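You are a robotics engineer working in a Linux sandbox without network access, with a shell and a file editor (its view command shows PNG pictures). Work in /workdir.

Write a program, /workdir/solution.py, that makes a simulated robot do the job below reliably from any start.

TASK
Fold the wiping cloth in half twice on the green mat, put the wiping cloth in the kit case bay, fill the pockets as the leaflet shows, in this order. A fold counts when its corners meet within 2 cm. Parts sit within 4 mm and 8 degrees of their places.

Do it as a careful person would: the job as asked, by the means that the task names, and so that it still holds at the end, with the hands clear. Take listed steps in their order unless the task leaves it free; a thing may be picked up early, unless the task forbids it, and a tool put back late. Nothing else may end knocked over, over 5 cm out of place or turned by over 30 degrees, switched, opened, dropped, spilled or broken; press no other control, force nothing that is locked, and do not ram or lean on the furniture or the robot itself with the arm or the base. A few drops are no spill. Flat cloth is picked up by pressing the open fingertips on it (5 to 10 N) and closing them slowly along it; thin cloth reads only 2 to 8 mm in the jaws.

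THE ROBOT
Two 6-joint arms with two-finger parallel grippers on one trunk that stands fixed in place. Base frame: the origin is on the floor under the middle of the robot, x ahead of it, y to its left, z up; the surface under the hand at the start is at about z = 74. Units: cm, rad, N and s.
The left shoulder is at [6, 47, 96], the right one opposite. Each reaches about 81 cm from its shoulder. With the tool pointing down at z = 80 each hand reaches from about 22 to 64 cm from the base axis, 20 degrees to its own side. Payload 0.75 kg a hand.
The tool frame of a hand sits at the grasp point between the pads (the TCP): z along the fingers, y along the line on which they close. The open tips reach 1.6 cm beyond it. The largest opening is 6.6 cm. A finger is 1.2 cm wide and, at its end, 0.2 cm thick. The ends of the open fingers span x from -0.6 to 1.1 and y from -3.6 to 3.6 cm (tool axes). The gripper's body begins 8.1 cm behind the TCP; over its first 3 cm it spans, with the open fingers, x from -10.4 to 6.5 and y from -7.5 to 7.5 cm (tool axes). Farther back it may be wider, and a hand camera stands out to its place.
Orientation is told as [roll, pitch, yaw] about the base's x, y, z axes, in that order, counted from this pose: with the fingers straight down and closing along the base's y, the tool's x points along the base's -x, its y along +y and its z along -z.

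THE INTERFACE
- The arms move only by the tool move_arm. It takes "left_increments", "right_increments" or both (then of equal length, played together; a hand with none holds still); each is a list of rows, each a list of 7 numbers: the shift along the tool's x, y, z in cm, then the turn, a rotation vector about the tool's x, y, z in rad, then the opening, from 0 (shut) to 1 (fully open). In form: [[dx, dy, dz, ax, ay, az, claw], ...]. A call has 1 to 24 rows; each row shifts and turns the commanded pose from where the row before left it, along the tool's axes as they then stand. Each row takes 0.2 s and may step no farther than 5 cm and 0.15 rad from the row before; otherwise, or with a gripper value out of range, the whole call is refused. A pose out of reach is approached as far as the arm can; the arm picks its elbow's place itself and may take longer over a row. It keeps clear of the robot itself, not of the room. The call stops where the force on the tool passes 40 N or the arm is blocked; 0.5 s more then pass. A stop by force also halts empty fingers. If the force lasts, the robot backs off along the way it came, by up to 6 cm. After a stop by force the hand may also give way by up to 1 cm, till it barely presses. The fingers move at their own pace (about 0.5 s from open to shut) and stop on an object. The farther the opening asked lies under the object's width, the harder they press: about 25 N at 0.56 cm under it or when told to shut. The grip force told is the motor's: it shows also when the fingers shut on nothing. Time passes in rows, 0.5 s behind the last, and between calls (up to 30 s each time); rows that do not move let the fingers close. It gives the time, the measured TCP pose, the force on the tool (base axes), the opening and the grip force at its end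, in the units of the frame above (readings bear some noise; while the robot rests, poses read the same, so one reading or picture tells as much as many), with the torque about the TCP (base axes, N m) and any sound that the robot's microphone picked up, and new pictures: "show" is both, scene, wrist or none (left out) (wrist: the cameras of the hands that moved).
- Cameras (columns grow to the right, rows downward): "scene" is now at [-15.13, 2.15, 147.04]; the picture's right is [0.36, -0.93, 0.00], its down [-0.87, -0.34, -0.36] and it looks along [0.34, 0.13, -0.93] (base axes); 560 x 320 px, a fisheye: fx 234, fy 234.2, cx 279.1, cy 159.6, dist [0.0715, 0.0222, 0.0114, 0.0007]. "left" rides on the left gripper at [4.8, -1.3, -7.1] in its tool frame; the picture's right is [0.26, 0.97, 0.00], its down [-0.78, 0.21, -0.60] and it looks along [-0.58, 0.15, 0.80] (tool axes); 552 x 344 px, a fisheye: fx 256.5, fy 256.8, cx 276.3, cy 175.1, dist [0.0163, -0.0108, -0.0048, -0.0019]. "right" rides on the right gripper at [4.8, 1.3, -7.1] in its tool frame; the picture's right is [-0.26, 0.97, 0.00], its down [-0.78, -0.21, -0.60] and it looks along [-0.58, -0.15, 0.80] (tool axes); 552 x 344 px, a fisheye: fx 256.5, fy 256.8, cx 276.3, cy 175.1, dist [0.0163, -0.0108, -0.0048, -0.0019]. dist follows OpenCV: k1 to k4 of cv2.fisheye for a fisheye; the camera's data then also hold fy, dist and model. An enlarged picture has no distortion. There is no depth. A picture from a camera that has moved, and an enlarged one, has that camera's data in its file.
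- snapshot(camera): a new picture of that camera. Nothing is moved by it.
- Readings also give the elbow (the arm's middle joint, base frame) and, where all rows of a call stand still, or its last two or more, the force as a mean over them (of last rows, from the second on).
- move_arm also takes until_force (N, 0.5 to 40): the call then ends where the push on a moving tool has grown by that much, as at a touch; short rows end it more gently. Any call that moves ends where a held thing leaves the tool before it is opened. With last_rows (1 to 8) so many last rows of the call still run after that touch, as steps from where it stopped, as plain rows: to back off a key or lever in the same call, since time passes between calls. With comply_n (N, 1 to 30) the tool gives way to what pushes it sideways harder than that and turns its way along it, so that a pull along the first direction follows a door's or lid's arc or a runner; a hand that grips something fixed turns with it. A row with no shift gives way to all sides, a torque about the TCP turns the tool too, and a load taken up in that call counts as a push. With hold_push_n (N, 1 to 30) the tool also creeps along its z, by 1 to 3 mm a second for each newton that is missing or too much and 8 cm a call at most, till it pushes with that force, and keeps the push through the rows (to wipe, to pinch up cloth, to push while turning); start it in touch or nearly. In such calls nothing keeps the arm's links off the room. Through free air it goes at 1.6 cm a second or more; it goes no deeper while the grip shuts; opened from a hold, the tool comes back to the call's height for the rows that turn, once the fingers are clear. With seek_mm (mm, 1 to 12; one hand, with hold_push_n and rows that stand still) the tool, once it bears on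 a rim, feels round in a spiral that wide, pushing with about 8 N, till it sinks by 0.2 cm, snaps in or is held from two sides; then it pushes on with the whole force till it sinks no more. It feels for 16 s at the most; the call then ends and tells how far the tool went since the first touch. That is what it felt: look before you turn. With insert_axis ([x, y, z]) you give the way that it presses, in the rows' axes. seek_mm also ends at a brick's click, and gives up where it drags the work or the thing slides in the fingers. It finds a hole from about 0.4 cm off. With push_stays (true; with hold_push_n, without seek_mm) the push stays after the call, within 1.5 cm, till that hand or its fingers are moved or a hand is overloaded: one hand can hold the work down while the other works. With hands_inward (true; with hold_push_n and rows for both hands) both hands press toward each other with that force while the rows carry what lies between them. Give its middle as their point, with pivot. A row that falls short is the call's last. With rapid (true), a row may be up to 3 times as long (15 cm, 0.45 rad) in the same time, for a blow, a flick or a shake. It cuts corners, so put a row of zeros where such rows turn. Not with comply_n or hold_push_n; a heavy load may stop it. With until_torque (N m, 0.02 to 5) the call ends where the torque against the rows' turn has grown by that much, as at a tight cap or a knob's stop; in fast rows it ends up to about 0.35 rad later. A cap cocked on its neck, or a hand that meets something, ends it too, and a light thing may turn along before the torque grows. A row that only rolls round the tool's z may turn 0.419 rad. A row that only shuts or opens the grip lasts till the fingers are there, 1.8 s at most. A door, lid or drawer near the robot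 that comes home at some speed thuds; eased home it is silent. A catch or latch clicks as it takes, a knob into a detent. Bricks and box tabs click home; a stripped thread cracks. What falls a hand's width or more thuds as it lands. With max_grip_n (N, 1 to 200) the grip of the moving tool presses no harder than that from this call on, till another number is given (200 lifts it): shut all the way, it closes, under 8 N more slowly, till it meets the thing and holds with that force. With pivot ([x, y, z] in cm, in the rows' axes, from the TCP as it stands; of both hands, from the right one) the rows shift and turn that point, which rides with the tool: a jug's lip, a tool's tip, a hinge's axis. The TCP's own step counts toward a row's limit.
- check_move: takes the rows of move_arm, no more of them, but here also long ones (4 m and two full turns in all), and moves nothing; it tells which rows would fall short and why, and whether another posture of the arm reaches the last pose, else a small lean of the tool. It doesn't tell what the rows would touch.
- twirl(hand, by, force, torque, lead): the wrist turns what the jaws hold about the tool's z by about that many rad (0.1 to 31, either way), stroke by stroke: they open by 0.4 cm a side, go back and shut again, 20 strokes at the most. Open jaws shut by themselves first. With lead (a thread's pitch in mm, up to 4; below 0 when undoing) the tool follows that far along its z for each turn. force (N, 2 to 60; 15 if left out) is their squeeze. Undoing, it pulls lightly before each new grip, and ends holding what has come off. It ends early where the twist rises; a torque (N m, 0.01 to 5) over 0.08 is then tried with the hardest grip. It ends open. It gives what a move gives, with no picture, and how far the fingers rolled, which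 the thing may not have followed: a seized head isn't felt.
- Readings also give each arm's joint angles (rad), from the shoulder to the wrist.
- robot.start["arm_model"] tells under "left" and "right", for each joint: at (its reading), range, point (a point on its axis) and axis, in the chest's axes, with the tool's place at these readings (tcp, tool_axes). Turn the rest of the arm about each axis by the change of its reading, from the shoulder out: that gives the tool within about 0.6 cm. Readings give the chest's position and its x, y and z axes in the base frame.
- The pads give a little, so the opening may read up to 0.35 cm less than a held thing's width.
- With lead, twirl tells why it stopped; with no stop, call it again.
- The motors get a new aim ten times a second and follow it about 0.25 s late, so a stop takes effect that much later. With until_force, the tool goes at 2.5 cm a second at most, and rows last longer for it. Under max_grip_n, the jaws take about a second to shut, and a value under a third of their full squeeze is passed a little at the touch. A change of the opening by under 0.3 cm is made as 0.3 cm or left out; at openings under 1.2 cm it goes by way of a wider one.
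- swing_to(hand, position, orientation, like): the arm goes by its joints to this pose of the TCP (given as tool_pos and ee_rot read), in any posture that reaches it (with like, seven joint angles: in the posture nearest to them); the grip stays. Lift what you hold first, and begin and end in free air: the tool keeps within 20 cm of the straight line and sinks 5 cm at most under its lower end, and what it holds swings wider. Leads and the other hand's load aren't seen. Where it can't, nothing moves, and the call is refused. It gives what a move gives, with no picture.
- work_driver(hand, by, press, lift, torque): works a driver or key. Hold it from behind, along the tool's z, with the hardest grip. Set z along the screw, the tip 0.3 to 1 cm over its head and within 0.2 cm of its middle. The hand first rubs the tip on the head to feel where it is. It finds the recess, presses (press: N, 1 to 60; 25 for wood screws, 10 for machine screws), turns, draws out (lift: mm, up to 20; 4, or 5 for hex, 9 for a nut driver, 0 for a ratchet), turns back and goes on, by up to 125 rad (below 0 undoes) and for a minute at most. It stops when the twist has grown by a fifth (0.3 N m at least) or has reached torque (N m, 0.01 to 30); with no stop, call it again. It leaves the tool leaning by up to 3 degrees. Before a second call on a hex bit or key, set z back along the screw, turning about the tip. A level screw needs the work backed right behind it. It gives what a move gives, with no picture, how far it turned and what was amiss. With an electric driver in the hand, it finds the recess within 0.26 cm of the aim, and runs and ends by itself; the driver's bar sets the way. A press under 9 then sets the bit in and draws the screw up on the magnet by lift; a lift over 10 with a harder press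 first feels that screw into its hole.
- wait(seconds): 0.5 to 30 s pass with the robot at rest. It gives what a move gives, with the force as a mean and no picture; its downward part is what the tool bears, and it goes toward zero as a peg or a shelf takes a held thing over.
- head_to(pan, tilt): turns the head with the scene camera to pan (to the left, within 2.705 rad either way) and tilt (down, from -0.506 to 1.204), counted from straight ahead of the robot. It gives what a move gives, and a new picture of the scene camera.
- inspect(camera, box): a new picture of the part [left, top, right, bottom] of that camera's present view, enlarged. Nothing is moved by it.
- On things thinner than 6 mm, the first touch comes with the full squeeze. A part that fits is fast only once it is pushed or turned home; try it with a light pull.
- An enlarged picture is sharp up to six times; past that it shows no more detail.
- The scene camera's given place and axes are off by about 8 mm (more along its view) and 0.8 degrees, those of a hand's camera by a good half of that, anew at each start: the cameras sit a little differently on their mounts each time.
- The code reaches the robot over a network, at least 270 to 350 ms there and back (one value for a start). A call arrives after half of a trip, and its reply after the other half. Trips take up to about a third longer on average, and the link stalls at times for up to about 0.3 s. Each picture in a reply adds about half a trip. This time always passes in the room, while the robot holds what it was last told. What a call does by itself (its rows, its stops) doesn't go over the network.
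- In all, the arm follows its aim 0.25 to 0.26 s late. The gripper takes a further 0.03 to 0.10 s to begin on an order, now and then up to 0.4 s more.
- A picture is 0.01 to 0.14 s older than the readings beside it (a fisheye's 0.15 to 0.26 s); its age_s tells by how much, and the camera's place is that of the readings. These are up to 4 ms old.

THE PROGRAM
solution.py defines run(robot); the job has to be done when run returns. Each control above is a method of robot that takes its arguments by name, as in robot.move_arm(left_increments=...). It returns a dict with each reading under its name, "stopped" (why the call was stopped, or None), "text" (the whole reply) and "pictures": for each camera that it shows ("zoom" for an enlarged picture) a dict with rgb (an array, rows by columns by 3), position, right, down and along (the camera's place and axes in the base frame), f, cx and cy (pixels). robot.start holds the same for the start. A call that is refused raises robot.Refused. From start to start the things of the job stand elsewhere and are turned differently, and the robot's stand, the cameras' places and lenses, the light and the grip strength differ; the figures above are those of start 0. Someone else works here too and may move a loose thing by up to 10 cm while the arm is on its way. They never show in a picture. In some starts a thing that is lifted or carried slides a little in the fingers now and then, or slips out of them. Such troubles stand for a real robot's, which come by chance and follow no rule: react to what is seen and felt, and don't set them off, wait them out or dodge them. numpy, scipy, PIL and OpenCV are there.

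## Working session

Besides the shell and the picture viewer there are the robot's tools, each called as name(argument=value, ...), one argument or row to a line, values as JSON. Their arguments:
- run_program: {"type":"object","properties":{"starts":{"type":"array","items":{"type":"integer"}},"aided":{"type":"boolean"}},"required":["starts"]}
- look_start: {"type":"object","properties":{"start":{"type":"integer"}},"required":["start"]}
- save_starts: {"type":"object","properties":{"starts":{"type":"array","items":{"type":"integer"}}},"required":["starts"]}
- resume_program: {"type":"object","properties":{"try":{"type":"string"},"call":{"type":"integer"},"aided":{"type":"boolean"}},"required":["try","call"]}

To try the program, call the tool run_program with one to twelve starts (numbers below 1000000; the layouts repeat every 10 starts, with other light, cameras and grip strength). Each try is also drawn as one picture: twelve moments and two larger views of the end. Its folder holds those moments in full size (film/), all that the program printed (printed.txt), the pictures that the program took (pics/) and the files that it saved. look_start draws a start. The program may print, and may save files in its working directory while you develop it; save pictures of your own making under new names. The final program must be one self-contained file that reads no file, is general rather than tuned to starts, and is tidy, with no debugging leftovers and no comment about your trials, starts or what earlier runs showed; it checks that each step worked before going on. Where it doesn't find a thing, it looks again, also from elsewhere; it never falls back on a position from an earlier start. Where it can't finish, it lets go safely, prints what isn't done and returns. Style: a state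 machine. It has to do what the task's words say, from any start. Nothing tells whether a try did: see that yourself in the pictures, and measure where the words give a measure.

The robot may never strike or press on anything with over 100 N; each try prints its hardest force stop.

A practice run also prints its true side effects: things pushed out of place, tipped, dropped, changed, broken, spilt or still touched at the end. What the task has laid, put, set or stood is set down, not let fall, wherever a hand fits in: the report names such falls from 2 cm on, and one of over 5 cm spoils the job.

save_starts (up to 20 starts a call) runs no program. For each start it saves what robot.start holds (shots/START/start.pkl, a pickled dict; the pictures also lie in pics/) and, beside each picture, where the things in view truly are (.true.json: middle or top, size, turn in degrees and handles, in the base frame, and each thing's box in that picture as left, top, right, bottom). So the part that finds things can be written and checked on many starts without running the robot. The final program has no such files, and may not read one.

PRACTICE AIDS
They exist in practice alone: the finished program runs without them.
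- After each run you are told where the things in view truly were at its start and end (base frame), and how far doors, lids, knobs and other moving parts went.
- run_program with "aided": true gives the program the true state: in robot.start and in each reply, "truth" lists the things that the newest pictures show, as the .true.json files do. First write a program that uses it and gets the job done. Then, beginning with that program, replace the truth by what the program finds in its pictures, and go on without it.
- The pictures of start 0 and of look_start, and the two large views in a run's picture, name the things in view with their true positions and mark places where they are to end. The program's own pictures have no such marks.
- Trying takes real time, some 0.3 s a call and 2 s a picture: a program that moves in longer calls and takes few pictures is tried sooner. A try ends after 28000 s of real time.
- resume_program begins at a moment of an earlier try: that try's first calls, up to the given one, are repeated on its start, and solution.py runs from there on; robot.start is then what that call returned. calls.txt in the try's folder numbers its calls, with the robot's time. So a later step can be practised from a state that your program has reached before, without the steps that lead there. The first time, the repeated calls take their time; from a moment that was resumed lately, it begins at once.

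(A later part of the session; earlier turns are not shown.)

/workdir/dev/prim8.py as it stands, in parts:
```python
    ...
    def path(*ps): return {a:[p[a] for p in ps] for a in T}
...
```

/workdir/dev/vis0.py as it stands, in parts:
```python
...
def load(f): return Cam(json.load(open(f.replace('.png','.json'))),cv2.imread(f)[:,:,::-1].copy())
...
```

```bash
cd /workdir; cat > dev/gf.py <<'E'
import pickle,glob,os,numpy as np
for d in sorted(glob.glob('/workdir/runs/0[34]*')):
    if not os.path.exists(d+'/log.pkl'): continue
    log=pickle.load(open(d+'/log.pkl','rb')); o={'left':1,'right':1}; n={'left':0,'right':0}; out=[]
    for e in log:
        r=e['r']
        for h in o:
            rows=e['kw'].get(h+'_increments')
            if rows: o[h]=rows[-1][6]
            if 'left_tool_pos' in r:
                n[h]=n[h]+1 if o[h]==0 else 0
                if n[h]>=2 and r[h+'_finger_gap']>.1 and r[h+'_grip_force']<15: out.append((e['n'],h[0],r[h+'_finger_gap'],r[h+'_grip_force']))
        if 'left the' in (r.get('stopped') or ''): out.append((e['n'],r['stopped'][:60],r['left_tool_pos'],r['left_finger_gap'],r['right_finger_gap']))
    if out: print(os.path.basename(d),out[:6])
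E
python3 dev/gf.py | cut -c1-250
```

```text
030_start201 [(58, 'l', 0.3, 3.2), (60, 'l', 0.3, 3.5), (62, 'l', 0.3, 3.8), (64, 'l', 0.3, 3.1), (65, 'l', 0.3, 3.0), (66, 'l', 0.3, 3.4)]
030_start211 [(30, 'l', 0.3, 5.7), (30, 'r', 0.26, 5.6), (31, 'l', 0.3, 5.4), (31, 'r', 0.26, 6.0), (32, 'l', 0.3, 4.9), (32, 'r', 0.26, 6.2)]
030_start222 [(58, 'r', 0.35, 9.2), (60, 'r', 0.35, 9.1), (62, 'r', 0.35, 9.3), (64, 'r', 0.35, 8.5), (65, 'r', 0.35, 9.3), (66, 'r', 0.35, 9.5)]
030_start245 [(30, 'l', 0.28, 7.4), (31, 'l', 0.28, 6.6), (32, 'l', 0.27, 7.4), (33, 'l', 0.27, 6.9), (34, 'l', 0.27, 7.3), (58, 'r', 0.24, 4.8)]
030_start256 [(58, 'r', 0.24, 4.1), (60, 'r', 0.24, 3.2), (62, 'r', 0.24, 3.4), (64, 'r', 0.24, 3.3), (65, 'r', 0.24, 3.6), (66, 'r', 0.24, 4.4)]
030_start268 [(30, 'l', 0.28, 6.4), (31, 'l', 0.28, 6.8), (32, 'l', 0.28, 6.7), (33, 'l', 0.27, 6.4), (34, 'l', 0.27, 6.5), (58, 'r', 0.25, 12.2)]
030_start279 [(58, 'r', 0.26, 2.9), (60, 'r', 0.26, 3.1), (62, 'r', 0.26, 3.2), (64, 'r', 0.26, 3.6), (65, 'r', 0.26, 3.3), (66, 'r', 0.26, 4.0)]
030_start281 [(30, 'l', 0.29, 2.8), (30, 'r', 0.27, 3.8), (31, 'l', 0.29, 2.8), (31, 'r', 0.27, 4.0), (32, 'l', 0.29, 3.1), (32, 'r', 0.27, 3.8)]
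030_start293 [(30, 'l', 0.28, 8.2), (30, 'r', 0.26, 8.7), (31, 'l', 0.28, 8.3), (31, 'r', 0.26, 8.5), (32, 'l', 0.28, 8.8), (32, 'r', 0.26, 8.1)]
030_start305 [(30, 'l', 0.27, 8.4), (30, 'r', 0.25, 7.8), (31, 'l', 0.27, 8.6), (31, 'r', 0.25, 7.6), (32, 'l', 0.27, 8.4), (32, 'r', 0.25, 8.5)]
030_start316 [(58, 'r', 0.44, 3.4), (60, 'r', 0.42, 3.4), (62, 'r', 0.42, 3.0), (64, 'r', 0.42, 2.9), (65, 'r', 0.4, 3.2), (66, 'r', 0.4, 3.0)]
031_start600 [(30, 'l', 0.27, 6.9), (31, 'l', 0.27, 6.5), (32, 'l', 0.27, 6.8), (33, 'l', 0.27, 6.9), (34, 'l', 0.27, 6.9), (58, 'l', 0.34, 5.3)]
031_start611 [(30, 'l', 0.28, 5.7), (31, 'l', 0.28, 5.6), (32, 'l', 0.28, 5.9), (33, 'l', 0.28, 6.0), (34, 'l', 0.28, 6.2), (58, 'l', 0.32, 13.8)]
031_start622 [(58, 'l', 0.24, 5.0), (58, 'r', 0.3, 4.0), (60, 'l', 0.24, 5.2), (60, 'r', 0.3, 3.9), (62, 'l', 0.24, 5.8), (62, 'r', 0.3, 4.6)]
031_start633 [(30, 'l', 0.27, 5.0), (31, 'l', 0.27, 5.2), (32, 'l', 0.27, 4.7), (33, 'l', 0.27, 5.1), (34, 'l', 0.27, 5.6), (58, 'l', 0.36, 9.6)]
031_start645 [(58, 'l', 0.3, 3.3), (60, 'l', 0.3, 2.8), (62, 'l', 0.3, 3.2), (64, 'l', 0.3, 3.2), (65, 'l', 0.3, 3.5), (66, 'l', 0.3, 3.5)]
031_start656 [(30, 'r', 0.29, 3.5), (31, 'r', 0.29, 3.6), (32, 'r', 0.27, 3.9)]
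031_start667 [(30, 'l', 0.27, 10.8), (31, 'l', 0.27, 10.0), (32, 'l', 0.27, 10.2), (33, 'l', 0.26, 10.1), (34, 'l', 0.26, 10.1)]
031_start678 [(30, 'l', 0.27, 9.1), (30, 'r', 0.29, 3.5), (31, 'l', 0.27, 8.1), (31, 'r', 0.29, 3.6), (32, 'l', 0.27, 8.1), (32, 'r', 0.29, 3.0)]
031_start689 [(30, 'l', 0.28, 4.7), (31, 'l', 0.28, 4.5), (32, 'l', 0.28, 4.9), (33, 'l', 0.28, 4.1), (34, 'l', 0.28, 4.7)]
031_start690 [(58, 'l', 0.29, 2.5), (60, 'l', 0.29, 2.4), (62, 'l', 0.29, 3.0), (64, 'l', 0.29, 3.0), (65, 'l', 0.29, 3.4), (66, 'l', 0.29, 2.6)]
031_start701 [(58, 'l', 0.34, 6.9), (60, 'l', 0.34, 6.8), (62, 'l', 0.34, 6.5), (64, 'l', 0.34, 6.7), (65, 'l', 0.34, 6.4), (66, 'l', 0.34, 7.1)]
032_start732 [(30, 'l', 0.26, 5.7)]
032_start743 [(30, 'l', 0.29, 4.1), (31, 'l', 0.29, 4.8), (32, 'l', 0.29, 4.9), (33, 'l', 0.29, 4.8), (34, 'l', 0.29, 4.8), (57, 'stopped in row 7 (left hand): the held thing left the tool; ', [43.22, 8.87, 76.04], 1.13, 1.33)]
032_start755 [(30, 'r', 0.27, 6.0), (31, 'r', 0.27, 6.6), (32, 'r', 0.27, 6.4), (33, 'r', 0.27, 6.2), (34, 'r', 0.27, 6.0), (59, 'l', 0.39, 7.0)]
032_start766 [(30, 'l', 0.31, 3.4), (30, 'r', 0.27, 7.7), (31, 'l', 0.31, 3.8), (31, 'r', 0.27, 8.1), (32, 'l', 0.31, 3.3), (32, 'r', 0.27, 7.9)]
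032_start777 [(59, 'l', 0.48, 3.5), (61, 'l', 0.48, 3.3), (62, 'l', 0.48, 3.9), (64, 'l', 0.48, 3.7), (65, 'l', 0.55, 5.6), (100, 'r', 0.44, 3.6)]
032_start799 [(30, 'r', 0.28, 4.0), (31, 'r', 0.28, 3.6), (32, 'r', 0.28, 3.0), (33, 'r', 0.28, 3.7), (34, 'r', 0.28, 3.5), (100, 'r', 0.42, 6.3)]
032_start833 [(30, 'l', 0.29, 4.1), (30, 'r', 0.29, 4.8), (31, 'l', 0.29, 3.8), (31, 'r', 0.29, 4.2), (32, 'l', 0.29, 3.8), (32, 'r', 0.29, 3.9)]
033_start1 [(30, 'l', 0.3, 5.4), (30, 'r', 0.26, 7.0), (31, 'l', 0.3, 5.8), (31, 'r', 0.26, 6.8), (32, 'l', 0.3, 5.4), (32, 'r', 0.26, 7.0)]
033_start101 [(30, 'l', 0.26, 6.9), (31, 'l', 0.26, 7.3), (32, 'l', 0.26, 7.7), (33, 'l', 0.26, 7.5), (34, 'l', 0.26, 7.3), (58, 'l', 0.32, 4.0)]
033_start112 [(30, 'stopped in row 5 (right hand): the held thing left the tool;', [43.62, 16.55, 79.67], 0.23, 0.0)]
033_start12 [(58, 'l', 0.27, 9.8), (60, 'l', 0.27, 9.7), (62, 'l', 0.27, 10.5), (63, 'l', 0.27, 10.1), (64, 'l', 0.27, 10.4), (66, 'l', 0.27, 10.1)]
033_start23 [(58, 'r', 0.28, 6.4), (60, 'r', 0.28, 5.8), (62, 'r', 0.28, 6.4), (63, 'r', 0.28, 6.2), (64, 'r', 0.28, 6.3), (66, 'r', 0.28, 6.1)]
033_start30 [(30, 'l', 0.29, 6.0), (31, 'l', 0.29, 5.4), (32, 'l', 0.29, 5.7), (33, 'l', 0.29, 5.3), (34, 'l', 0.29, 5.9), (58, 'r', 0.29, 7.3)]
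033_start56 [(30, 'l', 0.27, 6.0), (30, 'r', 0.27, 5.1), (31, 'l', 0.27, 5.7), (31, 'r', 0.27, 5.5), (32, 'l', 0.27, 5.6), (32, 'r', 0.27, 5.0)]
033_start67 [(30, 'l', 0.27, 7.3), (30, 'r', 0.23, 8.4), (31, 'l', 0.27, 7.3), (31, 'r', 0.23, 7.7), (32, 'l', 0.27, 6.6), (32, 'r', 0.23, 8.0)]
033_start78 [(58, 'r', 0.26, 8.1), (60, 'r', 0.26, 8.5), (62, 'r', 0.26, 7.9), (63, 'r', 0.26, 8.5), (64, 'r', 0.26, 8.4), (66, 'r', 0.26, 8.4)]
033_start89 [(58, 'r', 0.29, 8.0), (60, 'r', 0.29, 8.0), (62, 'r', 0.29, 8.3), (63, 'r', 0.29, 8.2), (64, 'r', 0.29, 8.1), (66, 'r', 0.29, 8.7)]
033_start94 [(30, 'r', 0.24, 3.7), (31, 'r', 0.24, 3.6), (32, 'r', 0.24, 3.4), (33, 'r', 0.24, 3.8), (34, 'r', 0.24, 3.8), (58, 'r', 0.28, 10.5)]
034_start1 [(30, 'l', 0.26, 8.5), (30, 'r', 0.3, 3.9), (31, 'l', 0.26, 8.9), (31, 'r', 0.3, 3.8), (32, 'l', 0.26, 8.5), (32, 'r', 0.3, 4.0)]
034_start101 [(57, 'stopped in row 11 (left hand): the held thing left the tool;', [43.31, 7.23, 75.92], 1.25, 6.4), (58, 'l', 0.45, 4.9), (59, 'l', 0.42, 4.0), (61, 'l', 0.42, 4.0), (62, 'l', 0.42, 4.3), (63, 'l', 0.42, 3.3)]
034_start113 [(30, 'l', 0.31, 3.3), (31, 'l', 0.28, 3.8), (32, 'l', 0.28, 3.6), (33, 'l', 0.28, 3.0), (34, 'l', 0.28, 2.8), (58, 'l', 0.31, 11.5)]
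034_start23 [(72, 'r', 0.42, 5.5), (73, 'r', 0.42, 5.7), (74, 'r', 0.42, 5.5), (76, 'r', 0.44, 5.8), (77, 'r', 0.44, 6.4)]
034_start30 [(72, 'l', 0.36, 3.8), (73, 'l', 0.36, 3.5), (74, 'l', 0.36, 3.9), (76, 'l', 0.44, 6.5), (113, 'r', 0.65, 13.2), (114, 'r', 0.65, 11.9)]
034_start45 [(30, 'l', 0.29, 2.1), (30, 'r', 0.26, 5.0), (31, 'l', 0.29, 2.7), (31, 'r', 0.26, 5.6), (32, 'l', 0.29, 2.8), (32, 'r', 0.26, 5.2)]
034_start56 [(72, 'r', 0.41, 6.2), (73, 'r', 0.41, 6.2), (74, 'r', 0.41, 6.8), (76, 'r', 0.44, 8.2), (77, 'r', 0.44, 7.3)]
034_start67 [(30, 'l', 0.27, 8.0), (30, 'r', 0.27, 6.2), (31, 'l', 0.27, 8.0), (31, 'r', 0.27, 5.5), (32, 'l', 0.27, 7.3), (32, 'r', 0.27, 5.7)]
034_start78 [(30, 'l', 0.29, 4.4), (31, 'l', 0.29, 4.4), (32, 'l', 0.29, 4.5), (33, 'l', 0.29, 4.2), (34, 'l', 0.29, 4.1), (70, 'stopped in row 10 (left hand): the held thing left the tool;', [41.96, 7.31, 75.62], 1.61, 1.69)]
034_start89 [(116, 'r', 0.58, 6.2), (118, 'r', 0.58, 5.8), (119, 'r', 0.58, 6.6), (121, 'r', 0.58, 5.8), (123, 'r', 0.56, 5.3), (125, 'r', 0.58, 5.8)]
034_start92 [(30, 'l', 0.3, 2.3), (31, 'l', 0.3, 2.1), (32, 'l', 0.3, 2.1), (67, 'r', 0.29, 3.0), (68, 'r', 0.29, 2.6), (69, 'r', 0.29, 3.0)]
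035_start1 [(30, 'l', 0.26, 8.2)]
035_start106 [(30, 'l', 0.29, 3.3), (31, 'l', 0.29, 3.8), (32, 'l', 0.29, 3.7), (33, 'l', 0.29, 3.4), (34, 'l', 0.29, 4.0), (68, 'r', 0.35, 9.3)]
035_start113 [(30, 'r', 0.25, 4.9), (31, 'r', 0.25, 4.6), (32, 'r', 0.25, 5.2), (33, 'r', 0.25, 4.6), (34, 'r', 0.25, 4.6), (68, 'r', 0.31, 5.4)]
035_start30 [(30, 'r', 0.26, 8.0), (31, 'r', 0.26, 6.7), (32, 'r', 0.26, 6.7), (33, 'r', 0.23, 7.2), (34, 'r', 0.23, 7.0), (68, 'r', 0.26, 8.0)]
035_start45 [(68, 'r', 0.35, 7.5), (69, 'r', 0.35, 7.8), (70, 'r', 0.35, 7.7), (71, 'r', 0.35, 7.8), (72, 'r', 0.35, 7.6), (73, 'r', 0.35, 7.5)]
035_start56 [(68, 'r', 0.26, 7.8), (69, 'r', 0.26, 7.4), (70, 'r', 0.26, 7.4), (71, 'r', 0.26, 7.8), (72, 'r', 0.26, 7.8), (73, 'r', 0.26, 7.4)]
035_start67 [(30, 'l', 0.27, 6.5), (30, 'r', 0.27, 7.3), (31, 'l', 0.27, 6.0), (31, 'r', 0.27, 6.9), (32, 'l', 0.27, 7.3), (32, 'r', 0.27, 6.8)]
035_start78 [(76, 'l', 0.26, 4.9), (78, 'l', 0.23, 4.3), (80, 'l', 0.23, 4.3), (81, 'l', 0.23, 4.3), (83, 'l', 0.23, 3.7), (84, 'l', 0.23, 3.9)]
035_start89 [(68, 'r', 0.45, 8.5), (69, 'r', 0.45, 8.0), (70, 'r', 0.43, 8.0), (71, 'r', 0.43, 8.5), (72, 'r', 0.42, 8.5), (73, 'r', 0.42, 6.6)]
035_start92 [(30, 'l', 0.29, 2.1), (30, 'r', 0.28, 3.2), (31, 'r', 0.28, 2.7), (32, 'r', 0.26, 2.7), (33, 'r', 0.26, 2.9), (34, 'r', 0.26, 2.5)]
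036_start1 [(30, 'r', 0.3, 4.8), (31, 'r', 0.3, 4.2), (32, 'r', 0.3, 4.6), (33, 'r', 0.3, 4.8), (34, 'r', 0.3, 4.6), (69, 'r', 0.37, 12.1)]
036_start106 [(30, 'l', 0.29, 2.9), (30, 'r', 0.26, 4.2), (31, 'l', 0.29, 2.7), (31, 'r', 0.26, 3.6), (32, 'l', 0.29, 2.4), (32, 'r', 0.26, 3.7)]
036_start23 [(30, 'l', 0.28, 6.1), (30, 'r', 0.44, 3.5), (31, 'l', 0.28, 5.5), (32, 'l', 0.28, 5.0), (33, 'l', 0.28, 5.6), (34, 'l', 0.28, 5.5)]
036_start45 [(30, 'l', 0.29, 3.1), (30, 'r', 0.26, 3.0), (31, 'l', 0.29, 3.0), (31, 'r', 0.26, 3.2), (32, 'l', 0.29, 2.8), (32, 'r', 0.26, 3.6)]
036_start67 [(30, 'l', 0.27, 6.1), (30, 'r', 0.27, 3.1), (31, 'l', 0.27, 6.9), (32, 'l', 0.27, 7.1), (33, 'l', 0.27, 6.6), (34, 'l', 0.27, 6.6)]
037_start1 [(70, 'r', 0.26, 5.7), (71, 'r', 0.26, 5.2), (73, 'r', 0.26, 6.1), (74, 'r', 0.26, 5.7), (75, 'r', 0.26, 6.0), (76, 'r', 0.26, 6.2)]
037_start106 [(30, 'l', 0.29, 5.8), (31, 'l', 0.29, 5.7), (32, 'l', 0.29, 5.7), (33, 'l', 0.29, 6.6), (34, 'l', 0.29, 5.8), (70, 'r', 0.35, 2.9)]
037_start113 [(30, 'l', 0.28, 4.7), (30, 'r', 0.28, 3.1), (31, 'l', 0.28, 5.1), (31, 'r', 0.28, 3.1), (32, 'l', 0.28, 4.9), (32, 'r', 0.28, 3.0)]
037_start12 [(30, 'l', 0.3, 3.4), (31, 'l', 0.3, 3.2), (32, 'l', 0.3, 3.0), (33, 'l', 0.3, 2.7), (34, 'l', 0.3, 3.0)]
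037_start30 [(30, 'l', 0.29, 3.0), (30, 'r', 0.26, 4.8), (31, 'l', 0.29, 3.9), (31, 'r', 0.26, 4.7), (32, 'l', 0.29, 3.6), (32, 'r', 0.26, 4.6)]
037_start45 [(30, 'l', 0.29, 3.9), (31, 'l', 0.29, 4.1), (32, 'l', 0.29, 4.2), (33, 'l', 0.29, 4.6), (34, 'l', 0.29, 3.9), (70, 'r', 0.26, 2.8)]
037_start56 [(30, 'l', 0.27, 5.9), (30, 'r', 0.29, 3.5), (31, 'l', 0.27, 5.6), (31, 'r', 0.29, 4.1), (32, 'l', 0.27, 5.6), (32, 'r', 0.27, 3.4)]
037_start67 [(30, 'l', 0.27, 4.1), (30, 'r', 0.23, 5.8), (31, 'l', 0.27, 3.6), (31, 'r', 0.23, 5.4), (32, 'l', 0.27, 4.9), (32, 'r', 0.23, 5.5)]
037_start78 [(70, 'stopped in row 3 (left hand): the held thing left the tool; ', [33.18, 3.18, 77.02], 5.17, 0.26), (79, 'l', 0.26, 4.7)]
037_start89 [(79, 'l', 0.32, 12.7), (81, 'l', 0.32, 13.1), (83, 'l', 0.32, 12.1), (84, 'l', 0.32, 12.8), (85, 'l', 0.32, 12.8), (87, 'l', 0.32, 13.0)]
037_start92 [(30, 'r', 0.28, 3.0), (31, 'r', 0.26, 2.6), (32, 'r', 0.26, 2.6), (33, 'r', 0.26, 2.8), (34, 'r', 0.26, 2.5), (79, 'l', 0.64, 14.8)]
038_start1 [(30, 'r', 0.3, 6.0), (31, 'r', 0.3, 7.0), (32, 'r', 0.26, 5.9), (33, 'r', 0.26, 6.2), (34, 'r', 0.26, 6.4), (79, 'l', 0.26, 4.9)]
038_start106 [(30, 'l', 0.29, 4.1), (30, 'r', 0.26, 4.5), (31, 'l', 0.29, 3.6), (31, 'r', 0.26, 3.4), (32, 'l', 0.29, 4.0), (32, 'r', 0.26, 3.3)]
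038_start113 [(30, 'l', 0.28, 5.6), (31, 'l', 0.28, 6.0), (32, 'l', 0.28, 5.8), (33, 'l', 0.28, 5.6), (34, 'l', 0.28, 5.8)]
038_start12 [(30, 'l', 0.3, 2.6), (31, 'l', 0.3, 2.2), (32, 'l', 0.3, 2.2), (33, 'l', 0.3, 2.9), (34, 'l', 0.3, 2.4), (68, 'l', 0.68, 7.3)]
038_start30 [(30, 'l', 0.29, 4.1), (31, 'l', 0.29, 5.0), (32, 'l', 0.29, 4.7), (33, 'l', 0.29, 4.4), (34, 'l', 0.29, 4.2), (73, 'r', 0.34, 5.7)]
038_start45 [(30, 'r', 0.26, 3.3), (31, 'r', 0.26, 2.9), (32, 'r', 0.26, 2.9), (33, 'r', 0.26, 2.5), (34, 'r', 0.26, 2.5), (68, 'l', 0.48, 5.0)]
038_start56 [(56, 'l', 0.39, 6.8), (58, 'l', 0.39, 7.0), (59, 'l', 0.39, 7.0), (60, 'l', 0.39, 6.8), (61, 'l', 0.39, 7.0), (62, 'l', 0.39, 7.0)]
038_start67 [(30, 'l', 0.27, 4.2), (30, 'r', 0.27, 3.6), (31, 'l', 0.27, 4.4), (31, 'r', 0.27, 3.7), (32, 'l', 0.27, 4.3), (33, 'l', 0.27, 4.4)]
038_start78 [(81, 'r', 0.34, 10.0), (83, 'r', 0.34, 9.9), (85, 'r', 0.31, 8.5), (86, 'r', 0.21, 5.0)]
038_start92 [(30, 'r', 0.28, 2.1), (31, 'r', 0.28, 2.8), (32, 'r', 0.26, 2.5), (33, 'r', 0.26, 2.6), (34, 'r', 0.26, 2.2), (73, 'r', 0.37, 3.4)]
039_start1 [(30, 'l', 0.3, 6.7), (30, 'r', 0.3, 5.4), (31, 'l', 0.26, 7.3), (31, 'r', 0.3, 6.4), (32, 'l', 0.26, 7.0), (32, 'r', 0.3, 5.4)]
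039_start106 [(30, 'l', 0.29, 6.5), (30, 'r', 0.26, 3.6), (31, 'l', 0.29, 7.0), (31, 'r', 0.26, 2.9), (32, 'l', 0.29, 6.9), (32, 'r', 0.26, 3.3)]
039_start113 [(30, 'l', 0.28, 7.1), (31, 'l', 0.28, 6.6), (32, 'l', 0.28, 7.1), (33, 'l', 0.28, 6.9), (34, 'l', 0.28, 7.1)]
039_start12 [(83, 'stopped in row 5 (left hand): the held thing left the tool; ', [43.81, 10.49, 75.98], 1.79, 0.23)]
039_start23 [(73, 'r', 0.42, 8.5), (74, 'r', 0.42, 9.0), (75, 'r', 0.42, 8.3), (76, 'r', 0.42, 8.7), (77, 'r', 0.42, 8.5), (78, 'r', 0.42, 8.4)]
039_start30 [(83, 'stopped in row 6 (left hand): the held thing left the tool; ', [43.94, 19.06, 76.1], 1.25, 0.23)]
039_start45 [(30, 'l', 0.29, 5.5), (31, 'l', 0.29, 5.3), (32, 'l', 0.29, 5.1), (33, 'l', 0.29, 4.9), (34, 'l', 0.29, 4.3)]
039_start56 [(30, 'r', 0.27, 5.8), (31, 'r', 0.27, 5.5), (32, 'r', 0.27, 5.4), (33, 'r', 0.27, 4.7), (34, 'r', 0.27, 5.7)]
039_start67 [(30, 'l', 0.27, 4.7), (30, 'r', 0.27, 6.4), (31, 'l', 0.27, 4.2), (31, 'r', 0.27, 6.1), (32, 'l', 0.27, 5.3), (32, 'r', 0.27, 5.7)]
039_start78 [(30, 'r', 0.26, 5.1), (31, 'r', 0.26, 5.2), (32, 'r', 0.26, 5.3), (33, 'r', 0.26, 4.8), (34, 'r', 0.26, 5.0), (84, 'l', 0.21, 4.8)]
039_start89 [(30, 'r', 0.26, 5.8), (31, 'r', 0.26, 5.8), (32, 'r', 0.26, 5.3), (33, 'r', 0.24, 5.9), (34, 'r', 0.24, 5.7)]
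039_start92 [(30, 'l', 0.29, 3.9), (31, 'l', 0.29, 4.4), (32, 'l', 0.29, 4.1), (33, 'l', 0.29, 4.3), (34, 'l', 0.29, 3.9), (84, 'stopped in row 5 (left hand): the held thing left the tool; ', [41.94, 12.0, 79.13], 0.0, 0.24)]
040_start1 [(30, 'l', 0.3, 6.7), (30, 'r', 0.26, 5.7), (31, 'l', 0.3, 6.0), (31, 'r', 0.26, 5.3), (32, 'l', 0.3, 6.1), (32, 'r', 0.26, 5.3)]
040_start106 [(81, 'l', 0.35, 5.4), (83, 'l', 0.35, 5.4), (87, 'l', 0.35, 5.5), (89, 'l', 0.35, 5.9), (90, 'l', 0.35, 5.5), (91, 'l', 0.35, 6.0)]
040_start113 [(30, 'l', 0.28, 3.0), (31, 'l', 0.28, 3.1), (32, 'l', 0.28, 3.0), (33, 'l', 0.28, 3.0), (34, 'l', 0.28, 3.2), (81, 'l', 0.39, 3.4)]
040_start12 [(30, 'r', 0.27, 2.6), (31, 'r', 0.27, 2.5), (32, 'r', 0.27, 2.6), (33, 'r', 0.27, 2.7), (34, 'r', 0.27, 2.6)]
040_start23 [(81, 'l', 0.24, 6.2), (83, 'l', 0.24, 6.0), (87, 'l', 0.24, 5.7), (89, 'l', 0.24, 5.4), (90, 'l', 0.24, 5.5), (91, 'l', 0.24, 6.1)]
040_start30 [(30, 'r', 0.29, 4.9), (31, 'r', 0.29, 3.5), (32, 'r', 0.29, 3.5), (33, 'r', 0.26, 4.3), (34, 'r', 0.26, 4.1), (81, 'l', 0.31, 6.8)]
040_start45 [(30, 'l', 0.29, 2.4), (31, 'l', 0.29, 2.6), (32, 'l', 0.29, 2.7), (33, 'l', 0.29, 3.2), (34, 'l', 0.29, 2.5)]
040_start67 [(30, 'l', 0.27, 3.0), (30, 'r', 0.23, 4.2), (31, 'l', 0.27, 3.4), (31, 'r', 0.23, 4.5), (32, 'l', 0.27, 3.4), (32, 'r', 0.23, 4.6)]
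040_start78 [(30, 'r', 0.26, 5.7), (31, 'r', 0.26, 5.8), (32, 'r', 0.26, 5.9), (33, 'r', 0.26, 5.3), (34, 'r', 0.26, 5.5), (81, 'l', 0.36, 9.3)]
040_start92 [(30, 'l', 0.3, 3.0), (30, 'r', 0.25, 6.3), (31, 'l', 0.29, 3.2), (31, 'r', 0.25, 5.9), (32, 'l', 0.29, 3.6), (32, 'r', 0.25, 5.9)]
041_start1 [(30, 'r', 0.26, 5.6), (31, 'r', 0.26, 5.5), (32, 'r', 0.26, 5.5), (33, 'r', 0.26, 6.0), (34, 'r', 0.26, 5.4)]
041_start106 [(30, 'l', 0.29, 3.7), (31, 'l', 0.29, 3.6), (32, 'l', 0.29, 3.2), (33, 'l', 0.29, 3.9), (34, 'l', 0.29, 3.5), (83, 'l', 0.22, 5.7)]
041_start113 [(30, 'l', 0.28, 5.7), (31, 'l', 0.28, 5.8), (32, 'l', 0.28, 5.6), (33, 'l', 0.28, 5.8), (34, 'l', 0.28, 5.6)]
041_start23 [(83, 'l', 0.36, 9.7), (85, 'l', 0.32, 9.7), (89, 'l', 0.32, 9.5), (91, 'l', 0.34, 9.1), (92, 'l', 0.34, 8.8), (93, 'l', 0.34, 9.7)]
041_start30 [(30, 'l', 0.29, 6.3), (30, 'r', 0.29, 7.7), (31, 'l', 0.29, 6.6), (31, 'r', 0.29, 6.3), (32, 'l', 0.29, 6.0), (32, 'r', 0.26, 6.4)]
041_start45 [(83, 'l', 0.35, 5.8), (85, 'l', 0.35, 5.5), (89, 'l', 0.35, 6.0), (91, 'l', 0.35, 5.8), (92, 'l', 0.35, 6.6), (93, 'l', 0.38, 6.8)]
041_start56 [(30, 'l', 0.27, 6.7), (31, 'l', 0.27, 6.3), (32, 'l', 0.27, 6.5), (33, 'l', 0.27, 6.6), (34, 'l', 0.27, 6.1)]
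041_start67 [(30, 'l', 0.27, 5.7), (30, 'r', 0.23, 5.9), (31, 'l', 0.27, 6.0), (31, 'r', 0.23, 5.9), (32, 'l', 0.27, 5.9), (32, 'r', 0.23, 4.5)]
041_start89 [(83, 'l', 4.34, 0.0), (84, 'l', 4.34, 0.0), (85, 'l', 4.34, 0.1)]
041_start92 [(30, 'l', 0.3, 2.6), (30, 'r', 0.26, 3.8), (31, 'l', 0.3, 2.7), (31, 'r', 0.26, 3.3), (32, 'l', 0.3, 3.2), (32, 'r', 0.26, 3.3)]
042_start1 [(30, 'l', 0.3, 4.4), (30, 'r', 0.3, 3.6), (31, 'l', 0.3, 3.7), (31, 'r', 0.3, 3.2), (32, 'l', 0.3, 3.8), (32, 'r', 0.3, 3.7)]
042_start104 [(30, 'l', 0.3, 3.8), (31, 'l', 0.3, 3.6), (32, 'l', 0.3, 3.4), (33, 'l', 0.3, 3.7), (34, 'l', 0.3, 3.4), (95, 'l', 0.42, 3.6)]
042_start113 [(30, 'l', 0.28, 5.2), (30, 'r', 0.25, 4.4), (31, 'l', 0.28, 5.0), (31, 'r', 0.25, 4.1), (32, 'l', 0.28, 4.9), (32, 'r', 0.25, 4.8)]
042_start12 [(30, 'r', 0.3, 3.3), (31, 'r', 0.3, 3.8), (32, 'r', 0.27, 2.9), (33, 'r', 0.27, 3.0), (34, 'r', 0.27, 3.1)]
042_start30 [(30, 'r', 0.26, 4.5), (95, 'l', 0.34, 4.7), (97, 'l', 0.34, 4.6), (101, 'l', 0.34, 5.3), (103, 'l', 0.34, 5.3), (104, 'l', 0.34, 5.3)]
042_start45 [(30, 'l', 0.29, 4.6), (31, 'l', 0.29, 4.8), (32, 'l', 0.29, 4.9), (33, 'l', 0.29, 5.3), (34, 'l', 0.29, 4.6), (95, 'l', 0.38, 3.6)]
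042_start56 [(30, 'r', 0.27, 7.3), (31, 'r', 0.27, 7.0), (32, 'r', 0.27, 6.8), (33, 'r', 0.26, 5.9), (34, 'r', 0.26, 6.9), (87, 'l', 0.36, 4.0)]
042_start67 [(30, 'l', 0.27, 4.7), (30, 'r', 0.27, 4.8), (31, 'l', 0.27, 4.2), (31, 'r', 0.27, 4.4), (32, 'l', 0.27, 5.2), (32, 'r', 0.27, 4.1)]
042_start78 [(30, 'r', 0.26, 4.0), (31, 'r', 0.26, 4.3), (32, 'r', 0.26, 4.0), (33, 'r', 0.26, 4.4), (34, 'r', 0.26, 4.2), (95, 'l', 0.42, 6.6)]
042_start92 [(30, 'l', 0.29, 4.9), (31, 'l', 0.29, 4.7), (32, 'l', 0.28, 4.2), (33, 'l', 0.28, 4.5), (34, 'l', 0.28, 4.1)]
043_start1 [(30, 'l', 0.3, 4.1), (30, 'r', 0.22, 12.8), (32, 'l', 0.3, 4.6), (32, 'r', 0.22, 12.6), (33, 'l', 0.3, 4.2), (33, 'r', 0.22, 12.7)]
043_start104 [(30, 'l', 0.27, 6.3), (30, 'r', 0.23, 7.7), (32, 'l', 0.27, 6.3), (32, 'r', 0.23, 8.0), (33, 'l', 0.27, 6.3), (33, 'r', 0.23, 7.7)]
043_start113 [(30, 'l', 0.31, 3.8), (30, 'r', 0.25, 4.9), (32, 'l', 0.28, 2.8), (32, 'r', 0.25, 5.0), (33, 'l', 0.28, 3.3), (33, 'r', 0.25, 5.3)]
043_start12 [(100, 'l', 0.34, 4.5), (102, 'l', 0.34, 5.3), (104, 'l', 0.34, 5.0), (106, 'l', 0.34, 5.1), (107, 'l', 0.34, 5.2), (108, 'l', 0.34, 5.2)]
043_start23 [(102, 'l', 0.36, 5.6), (104, 'l', 0.36, 6.4), (106, 'l', 0.36, 5.8), (108, 'l', 0.36, 6.4), (109, 'l', 0.36, 6.5), (110, 'l', 0.4, 7.3)]
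043_start30 [(30, 'l', 0.29, 6.0), (30, 'r', 0.29, 4.8), (32, 'l', 0.29, 5.5), (32, 'r', 0.29, 4.3), (33, 'l', 0.29, 5.8), (33, 'r', 0.29, 4.1)]
043_start45 [(30, 'l', 0.29, 2.1), (32, 'l', 0.29, 2.7), (33, 'l', 0.29, 2.8), (35, 'l', 0.29, 2.2), (36, 'l', 0.29, 2.2)]
043_start67 [(30, 'r', 0.27, 2.8), (32, 'r', 0.27, 3.9), (33, 'r', 0.27, 3.3), (35, 'r', 0.27, 3.4), (36, 'r', 0.27, 3.3), (98, 'l', 0.35, 3.8)]
043_start92 [(30, 'l', 0.3, 2.0), (30, 'r', 0.28, 2.1), (32, 'l', 0.3, 2.9), (32, 'r', 0.28, 1.8), (33, 'l', 0.3, 2.4), (35, 'l', 0.3, 2.5)]
```

```bash
cd /workdir; for d in runs/043_*; do echo "$(basename $d) $(grep VAR $d/log.txt | cut -c5-) $(grep -E '^MOUTH' $d/log.txt | cut -c6- | tr -d '\n')"; grep -E 'FLAP (shut|check)|!!|^MISS2|^late|^target' $d/log.txt | cut -c1-170; done
```

```text
043_start1 {'push': [1.3, 0.6], 'inset': 3.5, 'flap': 3.7, 'hem': 3.2}  [1.1 3.3 1.4] [1.8 3.  1.5]
FLAP shut [ 2.   -0.69 -2.98] [ 2.7  -0.55 -3.31] 0.22 reckoned [3.59 3.41]
FLAP check [ 1.93 -0.58 -2.97] [ 2.63 -0.45 -3.29] 0.22
target [ -0.52   0.44 -74.15] moved [1.9  0.56]
late [ -0.27   0.64 -74.15]
MISS2 [[0.2, 0.5, 0.1], [-0.2, -0.2, 0.6], [0.8, -0.8, 0.2], [-0.8, 0.4, 0.2]] pairs [1.  1.2 0.9 2. ] diag [1.4 0.9] xy 2.0 off [ 0.6 -1.   0.2]
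043_start104 {'push': [1.3, 0.6, 0.6], 'inset': 4.5, 'flap': 4.2, 'hem': 3.2}  [1.  2.1 0. ] [1.6 2.7 0.4] [2.2 3.3 0.9]
FLAP shut [ 1.87 -0.51 -3.22] [ 3.46 -0.53 -3.6 ] 0.23 reckoned [3.92 3.34]
FLAP check [ 1.8  -0.55 -3.21] [ 3.3  -0.51 -3.64] 0.23
target [  0.28   0.5  -74.15] moved [ 0.98 -0.53]
late [  0.59   0.73 -74.15]
MISS2 [[0.7, 0.1, 0.1], [-0.6, 0.2, 0.7], [0.7, -0.2, 0.3], [-0.9, -0.1, 0.2]] pairs [1.6 1.4 1.4 1.6] diag [0.4 0.7] xy 1.6 off [ 0.1 -0.   0.3]
043_start113 {'push': [1.3, 0.6, 0.6, 0.6], 'inset': 4.5, 'flap': 4.2, 'hem': 2.4}  [1.  1.9 0.6] [1.6 2.6 1.1] [2.2 2.8 1.7] [2.8 2.7 1.5]
FLAP shut [ 1.59 -0.91 -3.36] [ 2.2  -0.58 -3.94] 0.25 reckoned [3.73 3.36]
FLAP check [ 1.49 -0.84 -3.34] [ 2.1  -0.6  -3.86] 0.25
target [ -1.15   0.25 -74.2 ] moved [ 2.35 -0.05]
late [ -0.85   0.75 -74.2 ]
MISS2 [[0.4, 0.3, 0.1], [-0.2, -0.0, 0.6], [0.3, -0.4, 0.4], [-0.4, 0.2, 0.2]] pairs [0.8 0.7 0.8 0.9] diag [0.8 0.5] xy 0.9 off [ 0.1 -0.5  0.3]
043_start12 {'push': [1.3, 0.6, 0.6], 'inset': 3.5, 'flap': 3.7, 'hem': 2.4}  [1.1 2.  0. ] [1.7 2.9 0.7] [2.3 2.9 0.9]
FLAP shut [ 1.62 -0.26 -2.88] [ 2.42 -0.   -3.41] 0.23 reckoned [3.44 3.42]
FLAP check [ 1.63 -0.25 -2.93] [ 2.33  0.05 -3.38] 0.23
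target [ -0.42   0.24 -74.2 ] moved [ 2.65 -0.08]
late [ -0.47  -0.22 -74.2 ]
MISS2 [[0.8, 0.7, 0.1], [-0.7, -0.5, 0.6], [0.0, -0.9, 0.3], [-0.2, 0.7, 0.3]] pairs [1.  0.9 2.  1.6] diag [1.8 1.3] xy 1.9 off [-0.6 -1.4  0.2]
043_start23 {'push': [1.3, 0.6, 0.6, 0.6], 'inset': 3.5, 'flap': 3.7, 'hem': 3.2}  [1.1 4.4 0.9] [1.7 3.3 1.9] [2.4 3.3 1.7] [3.  3.3 1.7]
FLAP shut [-0.4  -0.7  -2.73] [ 2.   -0.43 -3.06] 0.24 reckoned [3.62 3.43]
FLAP check [-0.5  -0.64 -2.65] [ 2.01 -0.4  -2.94] 0.24
target [ -1.09   0.38 -74.15] moved [ 3.25 -0.1 ]
late [ -0.75   0.4  -74.15]
MISS2 [[0.8, 0.0, 0.1], [-1.2, 0.4, 0.6], [0.5, -0.2, 0.5], [-0.2, -0.3, 0.3]] pairs [1.1 1.8 2.1 0.7] diag [0.5 1.3] xy 2.0 off [-0.6  0.3  0.4]
043_start30 {'push': [1.3, 0.6], 'inset': 4.5, 'flap': 3.7, 'hem': 2.4}  [1.2 2.2 0.1] [1.9 4.1 1.3]
FLAP shut [ 2.23 -0.6  -2.7 ] [ 3.02 -0.42 -3.32] 0.23 reckoned [3.61 3.26]
FLAP check [ 2.16 -0.55 -2.67] [ 2.96 -0.38 -3.29] 0.23
target [ -0.5    0.17 -74.15] moved [ 2.78 -0.71]
late [ -0.19   0.51 -74.15]
   !! 106 move_arm None ['right hand out of reach, approached as far as the arm can: row 1 (row 1: joint 2, 6 at its end (1 is at the shoulder); short by 0.3 cm and 0.035
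MISS2 [[0.4, 0.2, 0.1], [-0.3, 0.2, 0.6], [0.5, -0.3, 0.4], [-0.6, -0.0, 0.2]] pairs [1.  1.  0.9 1.2] diag [0.6 0.5] xy 1.1 off [ 0.2 -0.2  0.3]
043_start45 {'push': [1.3, 0.6, 0.6], 'inset': 4.5, 'flap': 3.7, 'hem': 3.2}  [1.1 2.5 0.3] [1.7 1.6 0.4] [2.3 1.2 0.4]
FLAP shut [ 1.7  -1.82 -0.15] [ 2.33 -0.23 -2.97] 0.16 reckoned [3.24 3.33]
FLAP check [ 2.74 -5.12  1.03] [ 2.27 -0.25 -3.01] 0.16
target [  0.1   0.3 -74.1] moved [2.41 0.68]
late [  0.47   0.52 -74.1 ]
MISS2 [[3.1, -5.3, 0.1], [-8.1, 16.1, 0.1], [2.5, -5.1, 0.8], [2.5, -5.6, 0.1]] pairs [ 0.7 23.7 24.2  0.9] diag [ 0.9 24.2] xy 24.2 off [-5.6 11.   0.3]
   !! 137 move_arm None ['right hand out of reach, approached as far as the arm can: row 10 (row 10: joint 2 at its end (1 is at the shoulder); short by 0.8 cm and 0.052 
   !! 138 move_arm None ['right hand out of reach, approached as far as the arm can: row 1 (row 1: joint 2 at its end (1 is at the shoulder); short by 0.8 cm and 0.035 ra
   !! 139 move_arm None ['right hand out of reach, approached as far as the arm can: row 3 (row 3: joint 2 at its end (1 is at the shoulder); short by 0.5 cm and 0.017 ra
   !! 140 move_arm None ['right hand out of reach, approached as far as the arm can: row 4 (row 4: joint 2 at its end (1 is at the shoulder); short by 0.4 cm and 0.017 ra
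043_start56 {'push': [1.3, 0.6, 0.6, 0.6], 'inset': 4.5, 'flap': 3.7, 'hem': 2.4}  [1.2 5.2 0.1] [1.9 3.7 1.6] [2.5 3.7 1.6] [3.1 3.7 2. ]
FLAP shut [ 2.55 -0.45 -1.63] [ 2.81 -0.5  -2.94] 0.22 reckoned [3.41 3.28]
FLAP check [ 2.41 -0.5  -1.59] [ 2.78 -0.48 -2.96] 0.22
target [ -0.26  -0.11 -74.15] moved [ 2.91 -0.79]
late [ -0.72  -0.46 -74.15]
MISS2 [[0.4, 0.4, 0.1], [-0.1, 0.4, 0.8], [0.0, -0.9, 0.6], [-0.3, 0.2, 0.3]] pairs [0.8 1.3 0.9 1.2] diag [1.4 0.6] xy 1.4 off [-0.1 -0.5  0.5]
043_start67 {'push': [1.3, 0.6], 'inset': 3.5, 'flap': 4.2, 'hem': 3.2}  [ 1.2  6.2 -0.1] [ 1.8  6.2 -0.1]
FLAP shut [ 2.19 -0.85  0.05] [ 2.7  -0.67 -2.94] 0.31 reckoned [3.92 3.45]
FLAP check [ 2.2  -0.83  0.05] [ 2.71 -0.61 -3.  ] 0.31
target [ -0.49   0.21 -74.2 ] moved [ 1.74 -1.86]
late [ -0.34   0.05 -74.2 ]
MISS2 [[0.6, 0.3, 0.1], [-0.3, 0.5, 2.0], [0.1, -0.8, 0.6], [-0.4, 0.2, 0.3]] pairs [1.  2.  2.1 1.2] diag [1.3 1.7] xy 1.4 off [-0.2 -0.4  1.1]
043_start78 {'push': [1.3, 0.6, 0.6], 'inset': 3.5, 'flap': 4.2, 'hem': 2.4}  [1.3 2.6 1.2] [1.9 2.9 2.1] [2.4 2.8 1.7]
   !! 72 move_arm stopped in row 7 (right hand): the force on the tool passed its limit at 40 N (the readings are from after the stop); the commanded pose is now the meas
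FLAP shut [ 3.59 -3.41 -2.36] [ 4.4  -3.05 -2.9 ] 0.0 reckoned [4.12 3.53]
FLAP check [ 3.89 -5.33 -0.75] [ 4.81 -4.95 -1.2 ] 0.0
043_start89 {'push': [1.3, 0.6, 0.6, 0.6], 'inset': 3.5, 'flap': 4.2, 'hem': 3.2}  [1.3 3.1 0.2] [1.8 2.6 1.1] [2.5 2.9 1.4] [3.1 2.8 1.2]
FLAP shut [ 3.66 -0.62 -2.48] [ 4.25 -0.65 -3.07] 0.22 reckoned [4.19 3.36]
FLAP check [ 3.57 -0.67 -2.5 ] [ 4.17 -0.71 -3.09] 0.22
target [  0.24   0.47 -74.2 ] moved [ 1.15 -0.07]
late [  0.5    0.67 -74.2 ]
MISS2 [[0.3, 0.4, 0.1], [-0.0, -0.2, 0.8], [0.3, -0.5, 0.1], [-0.5, 0.4, 0.2]] pairs [0.8 0.9 0.9 1.2] diag [0.9 0.9] xy 1.2 off [ 0.2 -0.7  0.3]
043_start92 {'push': [1.3, 0.6], 'inset': 4.5, 'flap': 4.2, 'hem': 2.4}  [ 1.1  3.3 -0.1] [ 1.7  1.6 -0.1]
FLAP shut [ 1.68 -1.07  0.94] [ 2.95 -0.64 -2.74] 0.28 reckoned [4.05 3.19]
FLAP check [ 1.69 -0.99  1.06] [ 2.91 -0.56 -2.73] 0.28
target [ -0.35   0.59 -74.15] moved [ 1.74 -0.82]
late [ -0.24   0.53 -74.15]
MISS2 [[0.7, -0.2, 0.1], [-0.5, 1.2, 2.1], [0.2, -0.8, 0.5], [-0.3, -0.3, 0.3]] pairs [1.  2.7 2.7 0.7] diag [0.8 2.4] xy 2.2 off [-0.3  0.5  1.1]
```

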